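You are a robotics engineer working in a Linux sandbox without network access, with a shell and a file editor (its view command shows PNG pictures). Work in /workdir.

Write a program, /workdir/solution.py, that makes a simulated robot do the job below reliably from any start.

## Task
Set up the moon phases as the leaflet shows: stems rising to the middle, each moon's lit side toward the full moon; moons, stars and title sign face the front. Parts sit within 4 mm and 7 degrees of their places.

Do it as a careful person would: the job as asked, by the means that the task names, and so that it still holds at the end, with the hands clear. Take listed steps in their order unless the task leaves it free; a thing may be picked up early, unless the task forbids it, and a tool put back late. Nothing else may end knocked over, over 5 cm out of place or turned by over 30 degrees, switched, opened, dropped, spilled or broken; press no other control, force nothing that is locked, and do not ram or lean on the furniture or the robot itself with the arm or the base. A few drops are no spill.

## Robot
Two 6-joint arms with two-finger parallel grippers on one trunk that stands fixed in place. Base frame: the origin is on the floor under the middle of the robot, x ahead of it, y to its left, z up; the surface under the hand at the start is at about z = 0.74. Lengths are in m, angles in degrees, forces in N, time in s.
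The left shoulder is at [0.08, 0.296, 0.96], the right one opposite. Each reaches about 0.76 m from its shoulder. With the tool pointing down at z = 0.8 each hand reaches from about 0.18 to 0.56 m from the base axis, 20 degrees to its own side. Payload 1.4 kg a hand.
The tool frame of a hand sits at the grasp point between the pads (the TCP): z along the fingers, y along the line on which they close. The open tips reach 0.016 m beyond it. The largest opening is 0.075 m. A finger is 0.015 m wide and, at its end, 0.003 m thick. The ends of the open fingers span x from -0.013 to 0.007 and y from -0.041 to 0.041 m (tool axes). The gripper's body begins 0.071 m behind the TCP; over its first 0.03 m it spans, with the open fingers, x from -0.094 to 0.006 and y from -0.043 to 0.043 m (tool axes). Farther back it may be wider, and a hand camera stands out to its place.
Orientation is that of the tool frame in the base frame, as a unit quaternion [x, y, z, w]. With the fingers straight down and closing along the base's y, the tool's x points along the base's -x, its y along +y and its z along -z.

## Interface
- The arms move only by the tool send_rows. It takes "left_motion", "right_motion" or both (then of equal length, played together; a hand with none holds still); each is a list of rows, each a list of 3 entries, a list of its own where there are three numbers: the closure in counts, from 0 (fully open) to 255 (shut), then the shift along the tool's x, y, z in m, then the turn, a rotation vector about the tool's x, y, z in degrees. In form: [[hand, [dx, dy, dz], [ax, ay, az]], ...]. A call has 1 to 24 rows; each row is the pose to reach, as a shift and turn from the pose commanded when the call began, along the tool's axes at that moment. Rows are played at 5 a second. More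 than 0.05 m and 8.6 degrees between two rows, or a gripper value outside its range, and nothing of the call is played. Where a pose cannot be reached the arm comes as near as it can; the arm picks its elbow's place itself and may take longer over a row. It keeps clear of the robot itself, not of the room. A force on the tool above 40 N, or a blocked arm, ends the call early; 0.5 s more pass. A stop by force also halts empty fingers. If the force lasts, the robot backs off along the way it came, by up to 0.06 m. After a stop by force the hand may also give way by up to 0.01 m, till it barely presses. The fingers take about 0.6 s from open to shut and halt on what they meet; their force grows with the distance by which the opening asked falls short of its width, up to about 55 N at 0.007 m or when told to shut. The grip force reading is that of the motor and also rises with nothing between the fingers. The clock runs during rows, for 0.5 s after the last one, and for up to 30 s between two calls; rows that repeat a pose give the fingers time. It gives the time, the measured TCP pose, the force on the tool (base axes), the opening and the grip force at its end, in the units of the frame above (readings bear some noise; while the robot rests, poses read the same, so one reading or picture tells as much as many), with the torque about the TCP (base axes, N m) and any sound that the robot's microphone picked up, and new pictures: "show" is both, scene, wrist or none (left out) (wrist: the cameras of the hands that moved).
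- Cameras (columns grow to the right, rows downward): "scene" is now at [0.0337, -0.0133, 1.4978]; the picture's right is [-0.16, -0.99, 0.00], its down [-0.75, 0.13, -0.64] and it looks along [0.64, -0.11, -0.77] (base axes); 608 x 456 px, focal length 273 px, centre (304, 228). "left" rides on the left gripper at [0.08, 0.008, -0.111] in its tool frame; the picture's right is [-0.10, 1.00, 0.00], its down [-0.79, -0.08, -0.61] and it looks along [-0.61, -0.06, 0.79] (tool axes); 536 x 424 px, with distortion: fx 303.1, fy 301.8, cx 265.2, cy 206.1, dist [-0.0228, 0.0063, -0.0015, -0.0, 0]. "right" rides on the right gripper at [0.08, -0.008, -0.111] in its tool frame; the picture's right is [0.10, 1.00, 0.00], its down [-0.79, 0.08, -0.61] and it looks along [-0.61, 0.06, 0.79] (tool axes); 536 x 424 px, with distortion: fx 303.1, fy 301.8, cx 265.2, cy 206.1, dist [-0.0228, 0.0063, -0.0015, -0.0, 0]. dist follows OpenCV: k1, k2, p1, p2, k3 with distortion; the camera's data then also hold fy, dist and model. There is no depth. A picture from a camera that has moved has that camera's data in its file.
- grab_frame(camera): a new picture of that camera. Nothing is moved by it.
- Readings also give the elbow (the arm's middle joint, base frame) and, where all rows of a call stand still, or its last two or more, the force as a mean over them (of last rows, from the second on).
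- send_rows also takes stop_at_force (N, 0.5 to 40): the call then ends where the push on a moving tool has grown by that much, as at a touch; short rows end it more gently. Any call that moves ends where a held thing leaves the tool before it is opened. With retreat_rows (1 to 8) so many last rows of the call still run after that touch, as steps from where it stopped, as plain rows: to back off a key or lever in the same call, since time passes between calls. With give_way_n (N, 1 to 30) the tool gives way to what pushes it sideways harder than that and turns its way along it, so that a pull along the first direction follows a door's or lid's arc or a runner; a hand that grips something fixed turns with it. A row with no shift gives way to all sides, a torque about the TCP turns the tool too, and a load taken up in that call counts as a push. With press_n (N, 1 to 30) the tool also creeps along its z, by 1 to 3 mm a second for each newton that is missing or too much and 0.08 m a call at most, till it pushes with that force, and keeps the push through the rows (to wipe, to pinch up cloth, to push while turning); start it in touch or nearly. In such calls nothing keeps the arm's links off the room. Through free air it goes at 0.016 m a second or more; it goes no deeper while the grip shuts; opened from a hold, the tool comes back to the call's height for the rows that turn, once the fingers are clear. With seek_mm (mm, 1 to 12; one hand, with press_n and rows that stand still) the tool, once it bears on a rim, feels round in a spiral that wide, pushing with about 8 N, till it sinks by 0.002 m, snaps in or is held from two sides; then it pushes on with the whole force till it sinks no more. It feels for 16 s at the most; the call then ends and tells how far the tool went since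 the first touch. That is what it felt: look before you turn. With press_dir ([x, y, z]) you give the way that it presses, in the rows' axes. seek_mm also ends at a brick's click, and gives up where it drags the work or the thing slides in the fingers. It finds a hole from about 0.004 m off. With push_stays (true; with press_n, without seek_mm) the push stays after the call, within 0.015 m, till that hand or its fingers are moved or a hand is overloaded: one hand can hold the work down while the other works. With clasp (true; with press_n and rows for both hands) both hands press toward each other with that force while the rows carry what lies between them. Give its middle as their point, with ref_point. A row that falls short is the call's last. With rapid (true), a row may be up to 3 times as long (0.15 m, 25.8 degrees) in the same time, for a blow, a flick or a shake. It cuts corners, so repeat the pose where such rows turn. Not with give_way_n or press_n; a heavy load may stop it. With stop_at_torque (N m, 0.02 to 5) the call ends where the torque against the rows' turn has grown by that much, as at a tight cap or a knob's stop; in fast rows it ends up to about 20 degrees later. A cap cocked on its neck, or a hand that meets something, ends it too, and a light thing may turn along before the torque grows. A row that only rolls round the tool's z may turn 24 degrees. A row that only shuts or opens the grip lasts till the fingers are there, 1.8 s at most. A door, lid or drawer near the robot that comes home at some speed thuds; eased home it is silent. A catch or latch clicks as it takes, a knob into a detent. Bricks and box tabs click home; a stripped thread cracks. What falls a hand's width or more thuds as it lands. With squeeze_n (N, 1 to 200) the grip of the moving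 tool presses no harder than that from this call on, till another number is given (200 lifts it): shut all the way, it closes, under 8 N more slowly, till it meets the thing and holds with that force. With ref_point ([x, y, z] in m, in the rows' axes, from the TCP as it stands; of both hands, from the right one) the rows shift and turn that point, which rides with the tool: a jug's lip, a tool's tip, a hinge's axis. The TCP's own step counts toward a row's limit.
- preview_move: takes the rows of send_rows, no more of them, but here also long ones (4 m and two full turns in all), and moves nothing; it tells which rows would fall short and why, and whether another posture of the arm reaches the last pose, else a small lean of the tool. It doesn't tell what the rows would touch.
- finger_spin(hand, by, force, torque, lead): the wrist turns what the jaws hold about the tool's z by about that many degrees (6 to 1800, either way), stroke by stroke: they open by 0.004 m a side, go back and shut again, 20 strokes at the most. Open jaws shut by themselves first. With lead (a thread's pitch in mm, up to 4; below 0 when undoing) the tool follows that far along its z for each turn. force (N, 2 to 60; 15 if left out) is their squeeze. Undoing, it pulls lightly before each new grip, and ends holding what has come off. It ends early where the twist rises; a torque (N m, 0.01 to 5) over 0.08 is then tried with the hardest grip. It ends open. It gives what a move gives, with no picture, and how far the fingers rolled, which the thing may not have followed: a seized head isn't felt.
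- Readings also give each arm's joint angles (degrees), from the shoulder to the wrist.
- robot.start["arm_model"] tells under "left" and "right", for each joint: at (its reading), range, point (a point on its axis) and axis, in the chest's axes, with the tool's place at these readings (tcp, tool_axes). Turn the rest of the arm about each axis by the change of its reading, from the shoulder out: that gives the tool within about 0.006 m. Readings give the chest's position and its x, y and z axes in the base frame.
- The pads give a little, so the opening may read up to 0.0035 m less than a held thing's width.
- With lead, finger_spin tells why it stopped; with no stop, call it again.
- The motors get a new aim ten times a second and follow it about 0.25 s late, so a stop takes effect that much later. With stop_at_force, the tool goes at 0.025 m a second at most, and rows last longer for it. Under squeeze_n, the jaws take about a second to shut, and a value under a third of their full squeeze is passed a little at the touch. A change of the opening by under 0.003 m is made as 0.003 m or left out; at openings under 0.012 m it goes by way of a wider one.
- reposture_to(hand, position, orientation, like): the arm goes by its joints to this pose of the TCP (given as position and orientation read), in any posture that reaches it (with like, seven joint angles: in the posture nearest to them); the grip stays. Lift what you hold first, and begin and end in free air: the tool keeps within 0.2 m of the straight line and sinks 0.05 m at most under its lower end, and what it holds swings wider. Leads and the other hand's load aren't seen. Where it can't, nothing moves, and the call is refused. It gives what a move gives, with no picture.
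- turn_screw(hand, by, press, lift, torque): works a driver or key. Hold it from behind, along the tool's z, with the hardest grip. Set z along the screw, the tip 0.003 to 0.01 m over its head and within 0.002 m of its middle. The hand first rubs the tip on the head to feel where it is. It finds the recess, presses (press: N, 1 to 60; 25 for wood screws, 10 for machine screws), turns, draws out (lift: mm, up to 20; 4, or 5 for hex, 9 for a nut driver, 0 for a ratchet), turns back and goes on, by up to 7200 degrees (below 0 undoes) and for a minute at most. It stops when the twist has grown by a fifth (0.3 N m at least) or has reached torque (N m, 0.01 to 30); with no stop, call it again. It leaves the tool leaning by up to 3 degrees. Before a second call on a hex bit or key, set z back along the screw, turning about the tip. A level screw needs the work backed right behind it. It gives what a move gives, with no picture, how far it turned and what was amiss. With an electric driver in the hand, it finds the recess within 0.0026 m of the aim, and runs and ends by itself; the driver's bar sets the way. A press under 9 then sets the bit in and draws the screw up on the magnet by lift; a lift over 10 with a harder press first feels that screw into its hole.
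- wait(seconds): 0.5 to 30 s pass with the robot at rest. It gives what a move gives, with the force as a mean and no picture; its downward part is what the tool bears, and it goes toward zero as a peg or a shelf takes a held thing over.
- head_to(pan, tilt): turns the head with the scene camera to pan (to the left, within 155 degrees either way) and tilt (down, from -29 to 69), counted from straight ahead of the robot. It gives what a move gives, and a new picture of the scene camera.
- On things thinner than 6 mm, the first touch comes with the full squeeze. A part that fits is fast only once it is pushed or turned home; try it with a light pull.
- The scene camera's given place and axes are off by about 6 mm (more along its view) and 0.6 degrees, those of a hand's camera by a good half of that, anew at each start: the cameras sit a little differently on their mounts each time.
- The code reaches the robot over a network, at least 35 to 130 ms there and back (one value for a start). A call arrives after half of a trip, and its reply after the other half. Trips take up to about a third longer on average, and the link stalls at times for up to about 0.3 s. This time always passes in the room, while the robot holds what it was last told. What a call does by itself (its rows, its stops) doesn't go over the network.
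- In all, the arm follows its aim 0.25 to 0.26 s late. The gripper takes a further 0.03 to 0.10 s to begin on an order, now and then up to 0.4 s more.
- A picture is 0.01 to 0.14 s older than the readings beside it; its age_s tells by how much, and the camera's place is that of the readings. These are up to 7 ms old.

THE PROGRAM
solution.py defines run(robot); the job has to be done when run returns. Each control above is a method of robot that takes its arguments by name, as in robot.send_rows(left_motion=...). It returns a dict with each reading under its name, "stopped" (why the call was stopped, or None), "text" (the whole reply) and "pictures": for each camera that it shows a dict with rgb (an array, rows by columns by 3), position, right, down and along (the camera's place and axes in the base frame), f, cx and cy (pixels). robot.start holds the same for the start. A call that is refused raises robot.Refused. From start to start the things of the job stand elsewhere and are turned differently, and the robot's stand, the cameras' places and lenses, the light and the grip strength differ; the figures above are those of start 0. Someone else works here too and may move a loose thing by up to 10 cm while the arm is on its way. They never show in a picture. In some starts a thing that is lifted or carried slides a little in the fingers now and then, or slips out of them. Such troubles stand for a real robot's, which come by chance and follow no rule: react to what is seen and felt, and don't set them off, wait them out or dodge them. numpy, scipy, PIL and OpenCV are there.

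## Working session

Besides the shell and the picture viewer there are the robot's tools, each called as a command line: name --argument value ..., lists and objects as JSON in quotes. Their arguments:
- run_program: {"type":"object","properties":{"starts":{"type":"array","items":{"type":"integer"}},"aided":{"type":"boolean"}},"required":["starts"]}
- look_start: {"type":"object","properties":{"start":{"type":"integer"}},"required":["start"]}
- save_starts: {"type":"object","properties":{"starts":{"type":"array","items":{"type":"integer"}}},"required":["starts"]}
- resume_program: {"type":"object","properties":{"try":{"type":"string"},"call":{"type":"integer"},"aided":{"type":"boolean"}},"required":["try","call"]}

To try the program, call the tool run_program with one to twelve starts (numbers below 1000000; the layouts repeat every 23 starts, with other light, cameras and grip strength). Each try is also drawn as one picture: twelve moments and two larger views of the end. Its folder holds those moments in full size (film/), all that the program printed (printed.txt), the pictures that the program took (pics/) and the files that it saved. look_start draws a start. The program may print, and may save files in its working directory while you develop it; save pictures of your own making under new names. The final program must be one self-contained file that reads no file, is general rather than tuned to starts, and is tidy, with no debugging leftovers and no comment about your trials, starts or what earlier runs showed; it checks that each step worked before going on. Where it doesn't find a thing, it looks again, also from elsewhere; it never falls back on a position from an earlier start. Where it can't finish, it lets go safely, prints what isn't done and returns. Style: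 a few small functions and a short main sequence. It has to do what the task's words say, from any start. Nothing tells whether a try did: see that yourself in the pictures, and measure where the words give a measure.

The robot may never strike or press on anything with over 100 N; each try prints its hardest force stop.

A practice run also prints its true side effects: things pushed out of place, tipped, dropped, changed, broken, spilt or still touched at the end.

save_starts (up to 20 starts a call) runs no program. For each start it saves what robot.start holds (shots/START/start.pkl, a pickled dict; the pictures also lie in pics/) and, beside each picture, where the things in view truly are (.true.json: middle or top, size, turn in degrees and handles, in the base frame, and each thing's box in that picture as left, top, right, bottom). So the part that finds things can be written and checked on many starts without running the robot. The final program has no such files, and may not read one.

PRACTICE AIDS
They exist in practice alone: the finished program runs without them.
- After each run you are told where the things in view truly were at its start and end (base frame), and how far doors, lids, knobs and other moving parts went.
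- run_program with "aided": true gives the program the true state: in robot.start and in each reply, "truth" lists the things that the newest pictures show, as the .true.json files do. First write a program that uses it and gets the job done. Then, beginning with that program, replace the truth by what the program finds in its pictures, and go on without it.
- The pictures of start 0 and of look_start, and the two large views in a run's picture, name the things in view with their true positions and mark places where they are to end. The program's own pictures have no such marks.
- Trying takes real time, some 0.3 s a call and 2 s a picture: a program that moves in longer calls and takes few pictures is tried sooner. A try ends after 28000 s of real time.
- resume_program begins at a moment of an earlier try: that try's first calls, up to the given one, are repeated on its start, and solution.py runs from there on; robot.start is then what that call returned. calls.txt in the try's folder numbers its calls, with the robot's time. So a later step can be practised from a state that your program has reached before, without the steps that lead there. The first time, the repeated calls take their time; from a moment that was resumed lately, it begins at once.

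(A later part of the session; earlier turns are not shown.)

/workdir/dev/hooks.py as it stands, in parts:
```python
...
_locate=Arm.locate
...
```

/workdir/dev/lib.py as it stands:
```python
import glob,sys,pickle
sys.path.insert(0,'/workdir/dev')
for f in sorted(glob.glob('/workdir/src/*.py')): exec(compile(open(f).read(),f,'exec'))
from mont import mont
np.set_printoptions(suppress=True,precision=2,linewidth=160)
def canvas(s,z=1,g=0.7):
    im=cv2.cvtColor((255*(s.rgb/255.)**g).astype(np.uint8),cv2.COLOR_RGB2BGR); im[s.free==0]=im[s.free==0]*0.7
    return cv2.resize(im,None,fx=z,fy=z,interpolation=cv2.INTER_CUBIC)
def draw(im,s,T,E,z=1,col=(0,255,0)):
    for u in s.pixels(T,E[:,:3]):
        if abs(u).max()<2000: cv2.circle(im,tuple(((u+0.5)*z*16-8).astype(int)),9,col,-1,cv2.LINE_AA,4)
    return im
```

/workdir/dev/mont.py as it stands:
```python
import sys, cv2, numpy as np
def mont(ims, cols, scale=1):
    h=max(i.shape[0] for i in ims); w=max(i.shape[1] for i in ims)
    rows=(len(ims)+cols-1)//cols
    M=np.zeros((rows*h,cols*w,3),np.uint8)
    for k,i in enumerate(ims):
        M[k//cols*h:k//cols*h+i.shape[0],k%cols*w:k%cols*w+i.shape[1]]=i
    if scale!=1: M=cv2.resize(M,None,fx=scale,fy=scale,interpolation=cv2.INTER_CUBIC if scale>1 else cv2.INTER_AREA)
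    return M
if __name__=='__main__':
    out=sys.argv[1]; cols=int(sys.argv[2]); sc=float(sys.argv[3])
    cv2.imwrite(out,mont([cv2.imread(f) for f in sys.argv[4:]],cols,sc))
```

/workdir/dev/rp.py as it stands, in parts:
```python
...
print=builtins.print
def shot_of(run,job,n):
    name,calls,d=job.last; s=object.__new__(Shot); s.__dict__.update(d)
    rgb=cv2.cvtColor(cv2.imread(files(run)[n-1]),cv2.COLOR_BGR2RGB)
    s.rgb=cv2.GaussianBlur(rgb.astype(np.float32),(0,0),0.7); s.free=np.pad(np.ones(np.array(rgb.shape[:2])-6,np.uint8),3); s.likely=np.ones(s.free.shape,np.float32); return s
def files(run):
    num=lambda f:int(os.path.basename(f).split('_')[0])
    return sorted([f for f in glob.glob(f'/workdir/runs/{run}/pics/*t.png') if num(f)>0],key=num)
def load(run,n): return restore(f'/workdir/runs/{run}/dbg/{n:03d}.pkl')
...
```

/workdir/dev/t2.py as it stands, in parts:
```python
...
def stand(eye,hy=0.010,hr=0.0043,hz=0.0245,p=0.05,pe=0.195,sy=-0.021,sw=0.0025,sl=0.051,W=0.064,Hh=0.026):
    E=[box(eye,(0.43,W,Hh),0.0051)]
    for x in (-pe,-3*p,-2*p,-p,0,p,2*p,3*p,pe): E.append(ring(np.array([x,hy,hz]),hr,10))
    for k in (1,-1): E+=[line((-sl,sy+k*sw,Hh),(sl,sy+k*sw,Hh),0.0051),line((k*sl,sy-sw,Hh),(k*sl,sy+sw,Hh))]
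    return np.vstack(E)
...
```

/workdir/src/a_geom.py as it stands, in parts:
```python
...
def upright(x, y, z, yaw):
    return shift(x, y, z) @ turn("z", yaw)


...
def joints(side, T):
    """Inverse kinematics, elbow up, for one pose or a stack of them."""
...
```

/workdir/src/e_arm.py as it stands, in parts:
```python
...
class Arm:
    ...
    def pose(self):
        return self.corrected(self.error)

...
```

```bash
cd /workdir; cat runs/048_start21/dbg/log.txt | cut -c1-420; sed -n 36,48p runs/048_start21/calls.txt | cut -c1-250; cat dev/dv.py
```

```text
  [2] l moon rack q 0.84 [5.7 0.4 0.2 0.2 0.3 2.3]
  [4] r stem rack q 0.88 [-4.5 -6.6  7.2  1.7 -4.7  2.1]
  [5] l moon rack q 0.72 [ 0.2 -2.1 -0.3 -0.1  0.2  0.2]
  [6] l moon rack q 0.76 [-0.2  1.5  0.7  0.1  0.  -0.2]
  [7] l moon rack q 0.85 [ 0.3  0.1  0.2  0.1  0.1 -0.1]
route 8 10.255012143905606 [ 0.51 -0.03] -91.05956245347689 [ 0.4 -0. ] -71.05956245347687
  [8] r stand q 0.97 [ 0.6 -0.1 -7.5 -1.2  0.4  0.1]
  [9] r stand q 0.92 [-10.1  -7.4  -1.6   0.1   0.2   0.2]
  [9] r grasp [-11.5 -10.9  21.7   0.4  -0.8  -0.3]
  [10] r stand q 0.91 [ 6.3  3.4 -1.4 -0.2  0.4 -0.1]
  [10] r grasp [ 8.7  8.6 20.1 -2.4  1.2  0.3]
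  [11] r stand q 0.92 [ 4.   2.9  3.   0.  -0.4  0.1]
  [11] r grasp [ 8.9  8.5 19.6 -1.4  1.2  0.2]
  [12] r stand q 0.98 [-9.8 -6.4 -0.9 -0.1 -0.3  0. ]
  [12] r grasp [ 9.2  8.8 21.  -3.7  3.   0.5]
   opening 0.0
TEXT 42 stopped in row 3 (right hand): the arm was blocked (hand on something outside); the commanded pose is now the measured one
SETBACK right arm: stopped in row 3 (right hand): the arm was blocked (hand on something outside); the commanded pose is now the measured one
route 8 10.267648097356524 [ 0.51 -0.03] -91.0533038602191 [ 0.4 -0. ] -71.0533038602191
  [13] r stand q 0.96 [ 4.3  2.6 -7.4 -0.6  0.2  0. ]
  [14] r stand q 0.90 [-12.5  -9.4  -1.7  -0.4   0.3   0.2]
  [14] r grasp [-8.2 -5.7 29.5 -0.9  0.3  0.1]
  [15] r stand q 0.37 [ 0.  0.  0. -0.  0. -0.]
SETBACK the stand is not where it was
route 8 10.252663045625635 [ 0.51 -0.03] -91.04847451534167 [ 0.4 -0. ] -71.04847451534167
  [16] r stand q 0.34 [ 0.  0.  0.  0. -0.  0.]
SETBACK the stand is not where it was
route 8 10.246895202401227 [ 0.51 -0.03] -91.04725823289411 [ 0.4 -0. ] -71.04725823289411
  [17] r stand q 0.28 [ 0.  0.  0.  0.  0. -0.]
LOST the stand is not where it was
36 45.8 s send_rows
37 45.9 s grab_frame
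38 47.3 s send_rows
39 47.4 s grab_frame
40 48.9 s send_rows
41 50.5 s send_rows
42 52.3 s send_rows
43 53.1 s send_rows
44 54.3 s send_rows
45 55.7 s send_rows
46 56.5 s send_rows
47 57.7 s send_rows
48 59.1 s send_rows
import cv2,sys,glob
sys.path.insert(0,'/workdir/dev')
from mont import mont
d=sorted(glob.glob(f'/workdir/runs/{int(sys.argv[1]):03d}_*' if '_' not in sys.argv[1] else f'/workdir/runs/*{sys.argv[1]}'))[0]; cols=int(sys.argv[2]); sc=float(sys.argv[3])
cv2.imwrite('/workdir/v/a.png',mont([cv2.imread(f'{d}/dbg/{int(n):03d}.jpg') for n in sys.argv[4:]],cols,sc))
```

View /workdir/runs/048_start21/film.png

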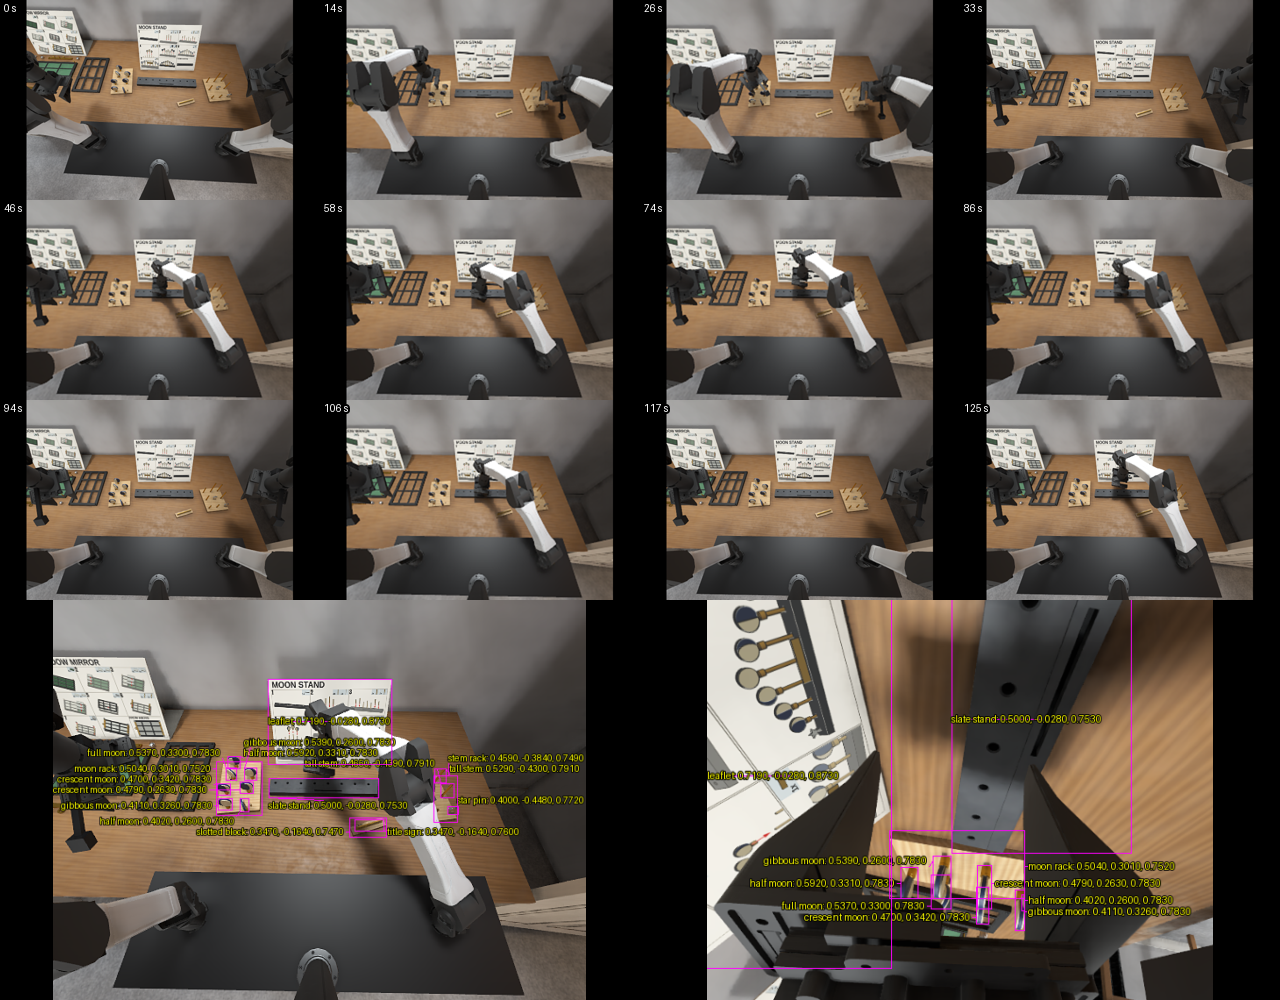

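```bash
cd /workdir && python dev/dv.py 048_start21 4 0.4 3 4 8 9 10 11 12 13 14 15 16 17; sed -n 26,46p runs/048_start21/calls.txt | cut -c1-50; sed -n 120,209p src/a_geom.py
```

```text
26 32.0 s send_rows
27 33.1 s head_to
28 35.2 s preview_move
29 40.0 s send_rows
30 41.0 s send_rows
31 41.0 s grab_frame
32 42.6 s send_rows
33 42.7 s grab_frame
34 44.3 s send_rows
35 44.4 s grab_frame
36 45.8 s send_rows
37 45.9 s grab_frame
38 47.3 s send_rows
39 47.4 s grab_frame
40 48.9 s send_rows
41 50.5 s send_rows
42 52.3 s send_rows
43 53.1 s send_rows
44 54.3 s send_rows
45 55.7 s send_rows
46 56.5 s send_rows
    wrist = fore @ shift(-0.06, 0, 0.245) @ turn("y", q[3])
    return upper, fore, wrist, wrist @ shift(z=0.074) @ turn("x", q[4]) @ turn("z", q[5]) @ shift(0.044, 0, 0.1662)


def tool_pose(side, q):
    return link_poses(side, q)[3]


def joints(side, T):
    """Inverse kinematics, elbow up, for one pose or a stack of them."""
    R = T[..., :3, :3]
    wrist = T[..., :3, 3] - R @ [0.044, 0, 0.1662] - [0.06, 0.3 * side, 0.96]
    heading = np.arctan2(wrist[..., 1], wrist[..., 0])
    c, s, z = np.cos(heading), np.sin(heading), R[..., 2]
    pitch = np.arctan2(z[..., 0] * c + z[..., 1] * s, z[..., 2]) % (2 * np.pi)
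    swing = np.arcsin(np.clip(z[..., 0] * s - z[..., 1] * c, -1, 1))
    axis = np.stack([np.cos(pitch) * c, np.cos(pitch) * s, -np.sin(pitch)], -1)
    roll = np.arctan2(-(R[..., 1] * axis).sum(-1), (R[..., 0] * axis).sum(-1))
    out = np.hypot(wrist[..., 0], wrist[..., 1]) - 0.02 - 0.074 * np.sin(pitch)
    high = wrist[..., 2] - 0.074 * np.cos(pitch)
    upper, fore = 0.264, np.hypot(0.245, 0.06)
    bend = np.arccos(np.clip((out ** 2 + high ** 2 - upper ** 2 - fore ** 2) / (2 * upper * fore), -1, 1))
    shoulder = np.arctan2(out, high) - np.arctan2(fore * np.sin(bend), upper + fore * np.cos(bend))
    elbow = bend + np.arctan2(0.06, 0.245)
    return np.degrees(np.stack([heading, shoulder, elbow, pitch - shoulder - elbow, swing, roll], -1))


def ease(side, T):
    """Degrees to the nearest joint limit; the stretched elbow counts as a wide limit."""
    q = joints(side, T)
    return np.minimum(np.minimum(q - JOINT_LOW, JOINT_HIGH - q).min(-1), (q[..., 2] - 30) / 2)


def prism(outline):
    """Corners of a finger piece, from (x, z, thickness) in mm."""
    return np.array([(x, y, z) for x, z, thick in outline for y in (0, thick)]) / 1000


FINGER = [prism([(7, 16, 3), (-4, 16, 3), (-33, -16, 8), (7, -16, 8)]),
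          prism([(7, -16, 8), (-33, -16, 8), (-56, -40, 14), (7, -55, 25), (7, -71, 25), (-56, -71, 25)]),
          prism([(-56, -40, 14), (-94, -56, 14), (-94, -71, 14), (-56, -71, 25)])]
FINGER_OUTLINE = np.array([[(-6, -0.3, 13), (-36, 1.3, -19)], [(7, 2.4, 13), (7, 7.2, -14)],
                           [(7, 9.4, -19), (7, 19.9, -44)], [(7, 0.6, 13.1), (7, 2, 13.1)]]) / 1000
BODY = [lattice((-0.094, 0.006), (-0.043, 0.043), (-0.101, -0.071)),
        lattice((-0.094, 0.006), (-0.05, 0.05), (-0.26, -0.101)),
        lattice((0.064, 0.106), (-0.024, 0.024), (-0.14, -0.1)),
        lattice((0.0, 0.08), (-0.02, 0.02), (-0.15, -0.115))]


def faces_of(corners):
    return np.unique(ConvexHull(corners).equations.round(6), axis=0)


FINGER_FACES, BODY_FACES = [faces_of(piece) for piece in FINGER], [faces_of(piece) for piece in BODY]
BODY_POINTS = np.vstack([lattice(*[span(a, b, 0.025) for a, b in zip(piece[0], piece[-1])]) for piece in BODY])


LINK_BALLS = [np.array([(0, 0, z, 0.048) for z in span(0.06, 0.264, 0.035)]),
              np.array([(-0.06, 0, z, 0.042) for z in span(0, 0.245, 0.03)] + [(-0.03, 0, 0.01, 0.055)]),
              np.array([(x, 0, z, 0.042) for x, z in ((0, 0.04), (0, 0.074), (-0.04, 0.074), (-0.07, 0.074), (-0.04, 0.035))]),
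              np.c_[BODY_POINTS, np.zeros(len(BODY_POINTS))]]


def arm_gap(one, other):
    """The distance between two arms, each given by its side and its tool's pose, leaving out hand to hand."""
    balls = [[np.c_[put(M, link[:, :3]), link[:, 3]] for M, link in zip(link_poses(side, joints(side, T)), LINK_BALLS)]
             for side, T in (one, other)]
    pairs = [(np.vstack(a[:3]), np.vstack(b)) for a, b in (balls, balls[::-1])]
    return min((cdist(a[:, :3], b[:, :3]) - a[:, 3:] - b[:, 3]).min() for a, b in pairs)


def finger_corners(gap):
    return [(piece + [0, gap / 2, 0]) * [1, sign, 1] for piece in FINGER for sign in (1, -1)]


def clearance(T, gap, cloud, load=None):
    """Distance from the gripper at T, and from the corners of its load, to the table and to a point cloud."""
    corners = np.vstack(finger_corners(gap) + BODY + ([] if load is None else [load]))
    room = min(put(T, corners)[:, 2].min() - TABLE, 0.05)
    P = put(inv(T), cloud)
    P = P[((P > corners.min(0) - 0.05) & (P < corners.max(0) + 0.05)).all(1)]
    if not len(P):
        return room
    folded = np.c_[P[:, 0], abs(P[:, 1]) - gap / 2, P[:, 2]]
    for points, solids in ((folded, FINGER_FACES), (P, BODY_FACES)):
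        for faces in solids:
            room = min(room, (points @ faces[:, :3].T + faces[:, 3]).max(1).min())
    if load is not None:
        room = min(room, norm(P[:, None] - load[None], axis=2).min())
    return room
```

View /workdir/v/a.png

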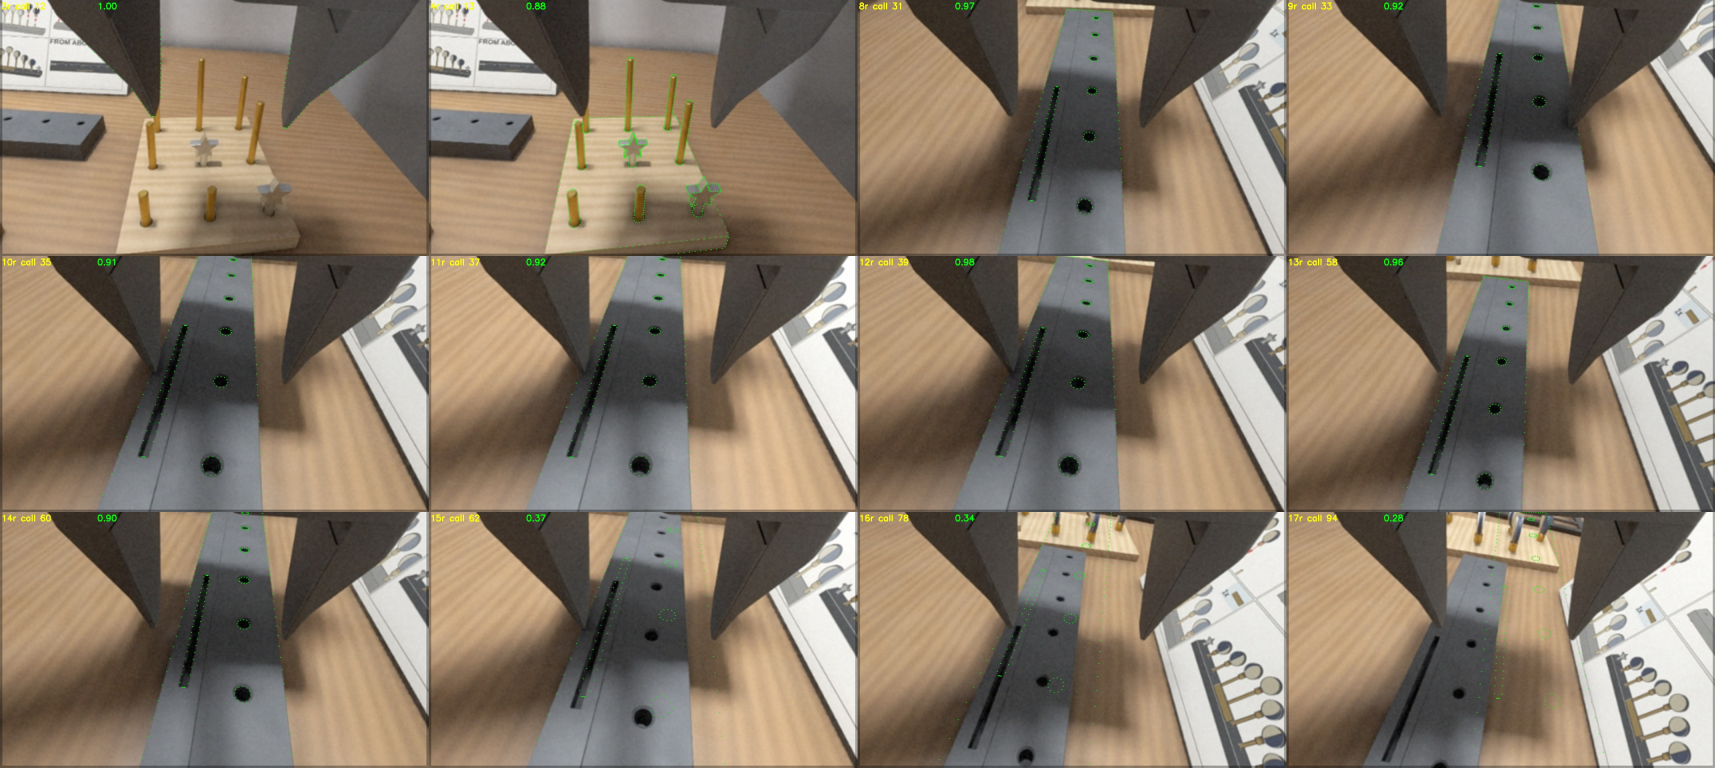

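```bash
cd /workdir && cat > /tmp/t.py <<'E'
exec(open('/workdir/dev/rp.py').read())
for n in [3,4,5]+list(range(8,18)):
    j=load('048_start21',n); a=j.arms[1]
    print(n,'q',joints(a.side,a.read),'aim',joints(a.side,a.aim)-joints(a.side,a.read),'err',a.error[:6],a.error[6:]*1000,'\n     read',a.read[:3,3]*1000,'corr',(a.pose-a.read)[:3,3]*1000, j.kit.stand.pose[:2,3]*1000)
E
python /tmp/t.py; cat src/f_plan.py
```

```text
3 q [-16.13   6.32 120.14  33.69  -4.29 -12.59] aim [ 0.    0.57 -0.09 -0.1  -0.4  -0.44] err [0. 0. 0. 0. 0. 0.] [0. 0. 0.] 
     read [ 371.1 -387.   884.3] corr [0. 0. 0.] [502.78 -30.15]
4 q [-16.13   6.32 120.14  33.69  -4.29 -12.59] aim [ 0.    0.57 -0.09 -0.1  -0.4  -0.44] err [0. 0. 0. 0. 0. 0.] [0. 0. 0.] 
     read [ 371.1 -387.   884.3] corr [0. 0. 0.] [502.78 -30.15]
5 q [-16.13   6.32 120.14  33.69  -4.29 -12.59] aim [ 0.    0.57 -0.09 -0.1  -0.4  -0.44] err [-0.58 -1.26 -0.07 -3.64  0.52  1.88] [-12.95   0.17  -3.19] 
     read [ 371.1 -387.   884.3] corr [ 2.25 -7.88  7.24] [509.49 -31.4 ]
8 q [ 31.    79.05  13.76  85.77  -8.77 -59.87] aim [-0.    1.08  0.24 -0.02 -0.26 -0.14] err [-0.58 -1.26 -0.07 -3.64  0.52  1.88] [-12.95   0.17  -3.19] 
     read [504.2 -47.4 813.5] corr [5.14 3.91 7.83] [509.41 -31.33]
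9 q [ 31.39  77.14  24.5   77.53  -8.49 -59.53] aim [ 0.13 -0.89  0.98 -0.84 -0.23  0.12] err [-1.   -0.55  0.65 -3.8   0.21  1.38] [-11.08   4.43  -1.26] 
     read [502.7 -45.1 783.8] corr [5.68 3.88 0.12] [509.41 -31.33]
10 q [ 32.05  80.6   16.73  77.88  -8.69 -58.81] aim [ 0.07  3.34 -2.28  1.31 -0.4  -0.2 ] err [-0.89 -0.54  1.67 -4.83  0.4   1.68] [-20.89  -3.4    1.73] 
     read [514.6 -29.7 786.3] corr [-3.81 -3.3  -0.39] [509.41 -31.33]
11 q [ 31.95  80.55  17.64  78.18  -8.91 -59.15] aim [ 0.08  5.84 -3.28  1.38 -0.53 -0.06] err [-0.82 -0.41  2.1  -4.99  0.59  1.61] [-13.36   0.55   3.36] 
     read [511.1 -32.3 782.9] corr [ 2.41  0.08 -2.05] [509.41 -31.33]
12 q [ 31.97  77.95  22.42  73.02  -8.91 -58.98] aim [ 0.14  6.23  1.22  1.3  -0.31 -0.21] err [-0.91 -0.53  1.96 -4.97  0.23  1.7 ] [-9.98  2.88  4.76] 
     read [520.4 -26.2 785. ] corr [6.15 2.62 1.66] [509.41 -31.33]
13 q [ 30.93  77.96  13.76  84.    -8.69 -59.96] aim [ 0.06  2.17  0.24  1.74 -0.34 -0.05] err [-0.58 -1.26 -0.07 -3.64  0.52  1.88] [-12.95   0.17  -3.19] 
     read [513.6 -42.8 822.7] corr [4.9  3.62 8.76] [509.47 -31.32]
14 q [ 31.21  74.24  28.57  74.77  -8.66 -59.75] aim [ 0.21  0.38  0.25  0.8  -0.24  0.21] err [-0.45 -0.74  0.73 -4.34  0.44  1.95] [-7.24  1.96 -2.35] 
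     read [506.5 -44.2 791.1] corr [9.08 6.32 0.81] [509.47 -31.32]
15 q [ 31.94  82.29  18.95  78.98  -8.68 -59.21] aim [ 0.23  1.93 -3.18  0.87 -0.42  0.35] err [-0.31 -0.69  2.26 -5.42  0.45  2.18] [-17.26  -7.48   3.13] 
     read [499.4 -40.5 762.6] corr [-3.02 -2.52 -1.51] [509.47 -31.32]
16 q [ 30.96  79.42  16.37  83.62  -8.68 -60.05] aim [ 0.03  0.72 -2.37  2.13 -0.36  0.03] err [-0.58 -1.26 -0.07 -3.64  0.52  1.88] [-12.95   0.17  -3.19] 
     read [503.7 -48.5 799.2] corr [5.46 4.09 7.62] [509.42 -31.32]
17 q [ 31.    79.05  17.49  83.18  -8.59 -59.88] aim [ 0.    1.08 -3.49  2.56 -0.44 -0.14] err [-0.58 -1.26 -0.07 -3.64  0.52  1.88] [-12.95   0.17  -3.19] 
     read [502.5 -49.1 797.7] corr [5.48 4.14 7.51] [509.41 -31.3 ]


# ---------------------------------------------------------------- choosing grips


def comfort(arm, poses, gap, cloud, load=None):
    """1 or more where the poses are easy to reach and have room, 0 or less where they cannot be had."""
    score = min(ease(arm.side, np.array(poses)).min() / 10, 1.3)
    for T in poses:
        if score > 0:
            score = min(score, (clearance(T, gap, cloud, load) + 0.002) / 0.011)
    return score


def blindness(arm, T, spot, cloud):
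    """A penalty for a spot that the hand's camera would not see well."""
    camera = T @ arm.mount
    ray = put(inv(camera), spot)
    P = put(inv(camera), cloud)
    share = P @ ray / (ray @ ray)
    ahead = (share > 0) & (share < 1 - 0.02 / norm(ray))
    free = norm(P - share[:, None] * ray, axis=1)[ahead].min(initial=1)
    return max(0, np.degrees(np.arctan2(-ray[1], ray[2])) - 27) / 6 + max(0, 0.012 - free) / 0.012


def near(cloud, T, radius=0.3):
    return cloud[norm(cloud - T[:3, 3], axis=1) < radius]


def way_in(T):
    return [T @ shift(z=-back) for back in (0, 0.02, 0.045)]


def pick_options(arm, part, grip, width, cloud):
    """The best comfort with which a part can be lifted in this grip, and the part's turn for it."""
    options = []
    for yaw in range(0, 360, 10) if part.period == 0 else [0]:
        T = part.pose @ turn("z", yaw) @ grip
        score = comfort(arm, way_in(T) + [shift(z=0.03) @ T], width + SPARE, cloud)
        if score > 0:
            score *= 1 - 0.5 * min(blindness(arm, T, put(T, [0, 0, 0.02]), cloud), 1)
        options.append((score - 0.002 * abs(joints(arm.side, T)[4:]).sum(), yaw))
    return max(options)


def place_options(arm, part, grip, width, cloud):
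    """The best merit with which a part can be set in, and by how much it is then turned from its place."""
    options, place = [], arm.kit.stand.pose @ part.place
    for yaw in [0] if part.lean else range(-180, 180, 10):
        T = place @ turn("z", yaw) @ turn("x", part.lean) @ grip
        over = shift(z=part.depth + 0.015) @ T
        score = comfort(arm, way_in(T) + [over], width + SPARE, cloud)
        if score > 0:
            left = abs(wrap(yaw, part.period)) if part.period else 0
            hidden = blindness(arm, shift(z=part.depth + 0.004) @ T, put(place, [0, 0, part.depth - 0.004]), cloud)
            score -= min(hidden, 1) + 0.25 * (left > 0) + left / 400 + 0.002 * abs(joints(arm.side, T)[4:]).sum()
        else:
            score = -3 + min(ease(arm.side, np.array([T, over])).min() / 10, clearance(T, width + SPARE, cloud) / 0.005, 0)
        options.append((score, yaw))
    return max(options)


def plan_transfer(arms, part):
    """The arm, grip, width and turn that take a part to its place most comfortably."""
    kit, best = arms[0].kit, (-3, None)
    cloud = kit.cloud(part)
    here, there = near(cloud, part.pose), near(kit.cloud(part, part.stem), kit.stand.pose @ part.place)
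    for arm, (grip, width) in itertools.product(arms, part.grips):
        picking, pick_yaw = pick_options(arm, part, grip, width, here)
        if picking > 0:
            placing = place_options(arm, part, grip, width, there)[0]
            merit = min(picking, placing) + 0.3 * (picking + placing) - lean_of(grip @ turn("y", 180)) / 150 - grip[2, 3] * 2
            if merit > best[0]:
                best = merit, (arm, grip, width, pick_yaw)
    if best[1] is None:
        raise Blocked(f"no grip takes the {part.name} to its place")
    arms[0].merit = best[0]
    return best[1]


def plan_twist(arms, part, angle):
    """The arm, grip and swing that turn a part in its seat by the angle, or as far toward it as can be."""
    cloud, best = near(arms[0].kit.cloud(part, part.stem), part.pose), (-9, None)
    for arm, (grip, width) in itertools.product(arms, part.grips):
        start = min(comfort(arm, way_in(part.pose @ grip), width + SPARE, cloud), 1)
        hidden = min(blindness(arm, part.pose @ grip, put(part.pose, [0, 0, part.middle]), cloud), 1)
        for total in (angle, angle - part.period * np.sign(angle)):
            score = start
            for swing in span(0, total, 10)[1:]:
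                if score > 0:
                    score = min(score, comfort(arm, way_in(part.pose @ turn("z", swing) @ grip), width + SPARE, cloud))
                left = abs(wrap(angle - swing, part.period))
                merit = (score - 0.4 * (left > 1) - left / 90 - abs(swing) / 900 - 0.3 * hidden
                         - lean_of(grip @ turn("y", 180)) / 150 - 5 * width)
                if score > 0 and left < max(0.9 * abs(angle), 1) and merit > best[0]:
                    best = merit, (arm, grip, width, swing)
    if best[1] is None:
        raise Blocked(f"no grip turns the {part.name} to the front")
    arms[0].merit = best[0]
    return best[1]
```

```bash
cd /workdir && cat src/f_route.py; grep -h "route" runs/04[08]*/dbg/log.txt | cut -c1-120; cat dev/dry.py | head -60
```

```text
# ---------------------------------------------------------------- a good place for the stand

def excess(value, limit, scale):
    return (np.maximum(value - limit, 0) / scale) ** 2


def stand_costs(kit, states):
    """For poses of the stand (x, y, yaw): the toll for passing through, and how awkward it is to work there."""
    yaws = np.radians(states[:, 2:])
    spine = states[:, None, :2] + span(-0.195, 0.195, 0.015)[:, None] * np.c_[np.cos(yaws), np.sin(yaws)][:, None]
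    free, low = np.ones((600, 600), np.uint8), np.array([-0.3, -0.75])
    for thing in kit.boards[1:] + [kit.leaflet] * kit.leaflet.known:
        points = put(thing.pose, thing.points)
        cells = (points[points[:, 2] < TABLE + 0.05, :2] - low) / CELL
        cv2.fillConvexPoly(free, cv2.convexHull(cells[:, ::-1].round().astype(np.int32)), 0)
    rows, columns = ((spine - low) / CELL).round().astype(int).transpose(2, 0, 1)
    room = cv2.distanceTransform(free, cv2.DIST_L2, 5)[rows, columns].min(1) * CELL - 0.032
    left, right = (norm(spine - [0.06, y], axis=2) for y in (0.3, -0.3))
    middle, nearest = np.minimum(left, right)[:, 13], spine[..., 0].min(1)
    toll = (1 + excess(-room, -0.035, 0.008) + 300 * (room < 0) + excess(middle, 0.49, 0.02)
            + excess(-states[:, 0], -0.3, 0.02) + excess(-nearest, -0.2, 0.01) + excess(abs(spine[..., 1]).max(1), 0.35, 0.01))
    own_end = np.maximum(left.min(1), right.min(1))
    awkward = (excess(right.max(1), 0.57, 0.04) + excess(left[:, 3:-3].max(1), 0.58, 0.04) + excess(own_end, 0.43, 0.03)
               + excess(-nearest, -0.36, 0.03) + excess(abs(wrap(states[:, 2] + 85)), 5, 12) + excess(-room, -0.06, 0.025))
    return toll, awkward


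def stand_route(kit):
    """The way on which the stand gets to where it faces the robot and both arms reach its holes.

    Gives the poses on the way and how much is gained by going there.
    """
    now, steps = np.r_[kit.stand.pose[:2, 3], yaw_of(kit.stand.pose)], np.array([0.015, 0.015, 5])
    axes = [np.arange(low + (value - low) % step, high, step)
            for value, step, low, high in zip(now, steps, (0.18, -0.33, -180), (0.69, 0.33, 180))]
    states, index = lattice(*axes), np.arange(np.prod([len(a) for a in axes])).reshape([len(a) for a in axes])
    toll, awkward = stand_costs(kit, states)
    moves = [move for move in itertools.product((-1, 0, 1), repeat=3) if move > (0, 0, 0)]
    sources, targets = np.tile(index.ravel(), len(moves)), np.concatenate([np.roll(index, m, (0, 1, 2)).ravel() for m in moves])
    change = states[targets] - states[sources]
    lengths = norm(np.c_[change[:, :2], wrap(change[:, 2]) / 400], axis=1) * (toll[sources] + toll[targets]) / 2
    graph = coo_matrix((np.where(norm(change[:, :2], axis=1) < 0.03, lengths, 99), (sources, targets)))
    first = norm((states - now) / steps, axis=1).argmin()
    distance, previous = dijkstra(graph, False, first, True)
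    route = [(distance + awkward).argmin()]
    while route[-1] != first:
        route.append(previous[route[-1]])
    return [upright(x, y, TABLE, yaw) for x, y, yaw in states[route[::-1]]], awkward[first] - awkward[route[0]]


STAND_GRIPS = [shift(x, 0, 0.007) @ turn("x", lean) @ hand(yaw, tilt) @ shift(z=-0.016)
               for x, lean, yaw, tilt in itertools.product((0, -0.03, 0.03), (0, -10, 10), (0, 180), (0, 10, 20, 30))]


def plan_slide(arms, route):
    """The arm and grip that take the stand farthest along its route, and how many poses that is."""
    cloud, best = near(arms[0].kit.cloud(arms[0].kit.stand), route[0], 0.6), (0, None)
    for arm, grip in itertools.product(arms, STAND_GRIPS):
        easy = ease(arm.side, np.array(route) @ grip)
        if min(ease(arm.side, np.array(way_in(route[0] @ grip)))) > 2:
            count = np.argmin(np.r_[easy > np.minimum(3 + np.arange(len(route)), 8), False])
            count = next((k for k in range(count) if clearance(shift(z=0.01) @ route[k] @ grip, OPEN, cloud) < 0.008), count)
            merit = count * (1 - 4 * abs(grip[0, 3]) - abs(grip[2, 1]) - lean_of(grip @ turn("y", 180)) / 300)
            if merit > best[0]:
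                best = merit, (arm, grip, count)
    if best[1] is None:
        raise Setback("no grip moves the stand")
    return best[1]
route 6 10.02330535169132 [0.48 0.06] -92.63812473488903 [0.41 0.04] -72.63812473488903
route 1 0.0 [0.41 0.04] -72.65984864155297 [0.41 0.04] -72.65984864155297
route 26 82.64397352017815 [ 0.42 -0.03] 14.839777785762692 [ 0.35 -0.08] -90.16022221423731
route 3 1.6124017001014999 [ 0.33 -0.06] -87.47659786296168 [ 0.35 -0.08] -92.47659786296168
route 2 1.118672635682719 [ 0.34 -0.07] -90.22616532177878 [ 0.34 -0.08] -90.22616532177878
route 8 10.255012143905606 [ 0.51 -0.03] -91.05956245347689 [ 0.4 -0. ] -71.05956245347687
route 8 10.267648097356524 [ 0.51 -0.03] -91.0533038602191 [ 0.4 -0. ] -71.0533038602191
route 8 10.252663045625635 [ 0.51 -0.03] -91.04847451534167 [ 0.4 -0. ] -71.04847451534167
route 8 10.246895202401227 [ 0.51 -0.03] -91.04725823289411 [ 0.4 -0. ] -71.04725823289411
route 27 34.150659591313996 [ 0.57 -0.  ] -78.02077669866782 [0.32 0.03] -93.02077669866782
route 2 0.07459228246811378 [0.32 0.02] -92.44806788126397 [0.32 0.01] -92.44806788126397
exec(open('/workdir/dev/lib.py').read()); exec(open('/workdir/dev/hooks.py').read())
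import types,json,time
OUT=[]
def print(*a,**k):
    t=' '.join(map(str,a))
    if VERB or t.startswith(('SETBACK','LOST','!')) or t.startswith('   tight') and min(float(t.split()[5]),float(t.split()[9])-0.015)<0.008 and a[2]<-0.006: OUT.append(t[:160])
VERB=os.environ.get('V'); Job.set_part=_set_part
Arm.log=lambda *a:None
def play(self,aims,gap=None,**o):
    self.gap=self.gap if gap is None else min(gap,OPEN)
    self.opening=self.gap if self.gap>0 else G['width']
    for T in aims:
        if norm(between(T,tool_pose(self.side,joints(self.side,T))))>1e-3 or ease(self.side,T)<-1 and joints(self.side,T)[2]>29 or joints(self.side,T)[2]<20: raise Setback(f'{self.name} out of reach {joints(self.side,T).round()} '+'<'.join(sys._getframe(i).f_code.co_name for i in range(1,5)))
        self.aim=self.read=T
    G['rows']+=len(aims)
Arm.can_play=lambda *a:True; Arm.play=play; Arm.locate=lambda *a,**k:None
measure_standing=lambda *a,**k:None; measure_held=lambda *a,**k:True
_grasp=grasp
def grasp(arm,part,grip,width,*a,**k):
    G['width']=width; G['grasps']+=1; G['part']=part.name; return _grasp(arm,part,grip,width,*a,**k)
def slot_in(arm,sign,yaw,attempt):
    arm.glide(arm.kit.stand.pose@sign.place@turn('x',sign.lean)@inv(sign.local)); return True
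_watch=watch
def watch(arm,spot,*a):
    _watch(arm,spot,*a); cam=[(x.pose@x.mount)[:3,3]-spot for x in (arm,arm.other)]
    ang=abs(wrap(np.degrees(np.arctan2(cam[0][1],cam[0][0])-np.arctan2(cam[1][1],cam[1][0])))); ob=arm.obstacles()
    b,c=blindness(arm,arm.pose,spot,ob),arm.room(arm.pose,OPEN,ob)
    print('!' if not 30<ang<150 or b>0.5 or c<0.015 else ' ','watch',G['part'],arm.name,'angle %.0f dist %.2f blind %.1f clear %.3f ease %.0f'%(ang,norm(cam[0]),b,c,ease(arm.side,arm.pose)))
_pt,_pw=plan_transfer,plan_twist
def plan_transfer(arms,part):
    r=_pt(arms,part)
    arm,g,w,y=r; k=arm.kit; c=near(k.cloud(part,part.stem),k.stand.pose@part.place); m,y2=place_options(arm,part,g,w,c)
    A,B=part.pose@turn('z',y)@g,k.stand.pose@part.place@turn('z',y2)@turn('x',part.lean)@g; cl=[min(clearance(T,w+SPARE,cc) for T in way_in(P))*1000 for P,cc in ((A,k.cloud(part)),(B,c))]; es=[ease(arm.side,P) for P in (A,B)]
    print('!' if min(es)<5 or min(cl)<2 else ' ','transfer',part.name,part.place[0,3],arm.name[0],w,'tilt %.0f'%lean_of(g@turn('y',180)),'merit %.2f'%arms[0].merit,'ease',np.round(es),'clear',np.round(cl),'blind %.1f'%blindness(arm,shift(z=part.depth+0.004)@B,put(k.stand.pose@part.place,[0,0,part.depth-0.004]),c),'yaw',y2)
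    return r
def plan_twist(arms,part,angle):
    r=_pw(arms,part,angle)
    if arms[0].merit<-0.5: print('! twist',part.name,part.place[0,3],'%.2f'%arms[0].merit)
    return r
def fake(st):
    o=pickle.load(open(f'/workdir/shots/{st}/start.pkl','rb')); j=Job(types.SimpleNamespace(start=o)); k=j.kit; G['job']=j
    map_table(k,Shot(o['pictures']['scene']))
    f=sorted(glob.glob(f'/workdir/runs/0[12]*_start{st}/dbg/001.pkl'))
    if f and st!=10:
        for g in f[::-1]:
            try: old=restore(g).kit
            except Exception: continue
            if all(p.on is not old.stand for p in old.parts):
                for a,b in zip(old.boards[1:]+[old.leaflet],k.boards[1:]+[k.leaflet]): b.local=a.local; b.points=a.points
                break
    T=json.load(open(f'/workdir/shots/{st}/pics/000_scene.true.json')); T=T if isinstance(T,list) else T['things']
    s=[t for t in T if t['name']=='slate stand'][0]; k.stand.local=upright(*s['centre'][:2],TABLE,s['yaw'])
    ms=[t for t in T if 'moon' in t['name'] and 'rack' not in t['name']]
    for m in k.moons:
        c=[t for t in ms if t['name']==m.name]
        if c: ms.remove(c[0]); m.on,m.local=k.moon_rack,inv(k.moon_rack.pose)@upright(*c[0]['centre'][:2],TABLE+0.014,c[0]['yaw'])
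    G['job']=j; j.survey=lambda:[a.park() for a in j.arms]
    return j
if __name__=='__main__':
  for st in map(int,sys.argv[1:]):
```

```bash
cd /workdir && cat > /tmp/t.py <<'E'
exec(open('/workdir/dev/rp.py').read())
import json
F=files('048_start21')
for n in range(8,18):
    j=load('048_start21',n); a=j.arms[1]; s=shot_of('048_start21',j,n); a.look=lambda:s; a.last_fix=np.zeros(3)
    j.kit.stand.local=upright(0.5,-0.028,TABLE,-90)
    s.camera=a.pose@a.mount
    try: _locate(a,j.kit.stand,True)
    except Setback: pass
    print(n,'%.2f'%a.quality,a.read[:3,3]*1000,(a.pose-a.read)[:3,3]*1000,np.degrees(Rotation.from_matrix((a.pose@inv(a.read))[:3,:3]).as_rotvec()), joints(-1,a.read))
print(open(F[-1].replace('.png','.json')).read()[:600])
E
python /tmp/t.py; cat runs/048_start21/printed.txt | cut -c1-300; sed -n 70,96p runs/048_start21/calls.txt | tr '\n' ';'
```

```text
8 0.97 [504.2 -47.4 813.5] [-3.41  7.14  0.33] [ 1.68 -3.07 -1.31] [ 31.    79.05  13.76  85.77  -8.77 -59.87]
9 0.84 [502.7 -45.1 783.8] [-13.49  -1.08  -1.13] [ 1.55 -2.98 -1.54] [ 31.39  77.14  24.5   77.53  -8.49 -59.53]
10 0.92 [514.6 -29.7 786.3] [-6.79  3.68 -1.92] [ 1.29 -2.54 -1.41] [ 32.05  80.6   16.73  77.88  -8.69 -58.81]
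11 0.92 [511.1 -32.3 782.9] [-3.    6.42  0.95] [ 1.69 -2.69 -1.56] [ 31.95  80.55  17.64  78.18  -8.91 -59.15]
12 0.98 [520.4 -26.2 785. ] [-13.05  -0.38   0.82] [ 2.01 -2.58 -1.54] [ 31.97  77.95  22.42  73.02  -8.91 -58.98]
13 0.96 [513.6 -42.8 822.7] [-0.09  9.78  1.36] [ 1.91 -3.46 -1.37] [ 30.93  77.96  13.76  84.    -8.69 -59.96]
14 0.90 [506.5 -44.2 791.1] [-12.58   0.11  -0.84] [ 1.59 -3.05 -1.44] [ 31.21  74.24  28.57  74.77  -8.66 -59.75]
15 0.48 [499.4 -40.5 762.6] [ 7.57 13.67 17.96] [ 2.67 -3.51 -0.79] [ 31.94  82.29  18.95  78.98  -8.68 -59.21]
16 0.60 [503.7 -48.5 799.2] [27.87 31.57 31.73] [ 4.38 -4.84 -1.23] [ 30.96  79.42  16.37  83.62  -8.68 -60.05]
17 0.43 [502.5 -49.1 797.7] [5.48 4.14 7.51] [ 2.03 -4.26 -2.46] [ 31.    79.05  17.49  83.18  -8.59 -59.88]
{"position": [0.5197, -0.1433, 0.8958], "right": [-0.9915, -0.1171, 0.0562], "down": [-0.0422, 0.6992, 0.7137], "along": [-0.1228, 0.7052, -0.6983], "f": 303.1, "cx": 265.2, "cy": 206.1, "fy": 301.8, "dist": [-0.0228, 0.0063, -0.0015, -0.0, 0], "model": "radial", "age_s": 0.025}
[12/42] SETBACK right arm: stopped in row 3 (right hand): the arm was blocked (hand on something outside); the command
[15/62] SETBACK the stand is not where it was
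[16/78] SETBACK the stand is not where it was
[17/94] LOST the stand is not where it was
70 87.3 s send_rows;71 87.5 s preview_move;72 92.1 s send_rows;73 93.1 s send_rows;74 94.2 s head_to;75 96.1 s preview_move;76 100.7 s send_rows;77 101.7 s send_rows;78 101.8 s grab_frame;79 102.8 s send_rows;80 104.0 s send_rows;81 105.4 s send_rows;82 106.2 s send_rows;83 107.4 s send_rows;84 109.0 s send_rows;85 109.2 s preview_move;86 110.5 s send_rows;87 110.7 s preview_move;88 115.3 s send_rows;89 116.1 s send_rows;90 117.2 s head_to;91 119.1 s preview_move;92 123.7 s send_rows;93 124.7 s send_rows;94 124.8 s grab_frame;
```

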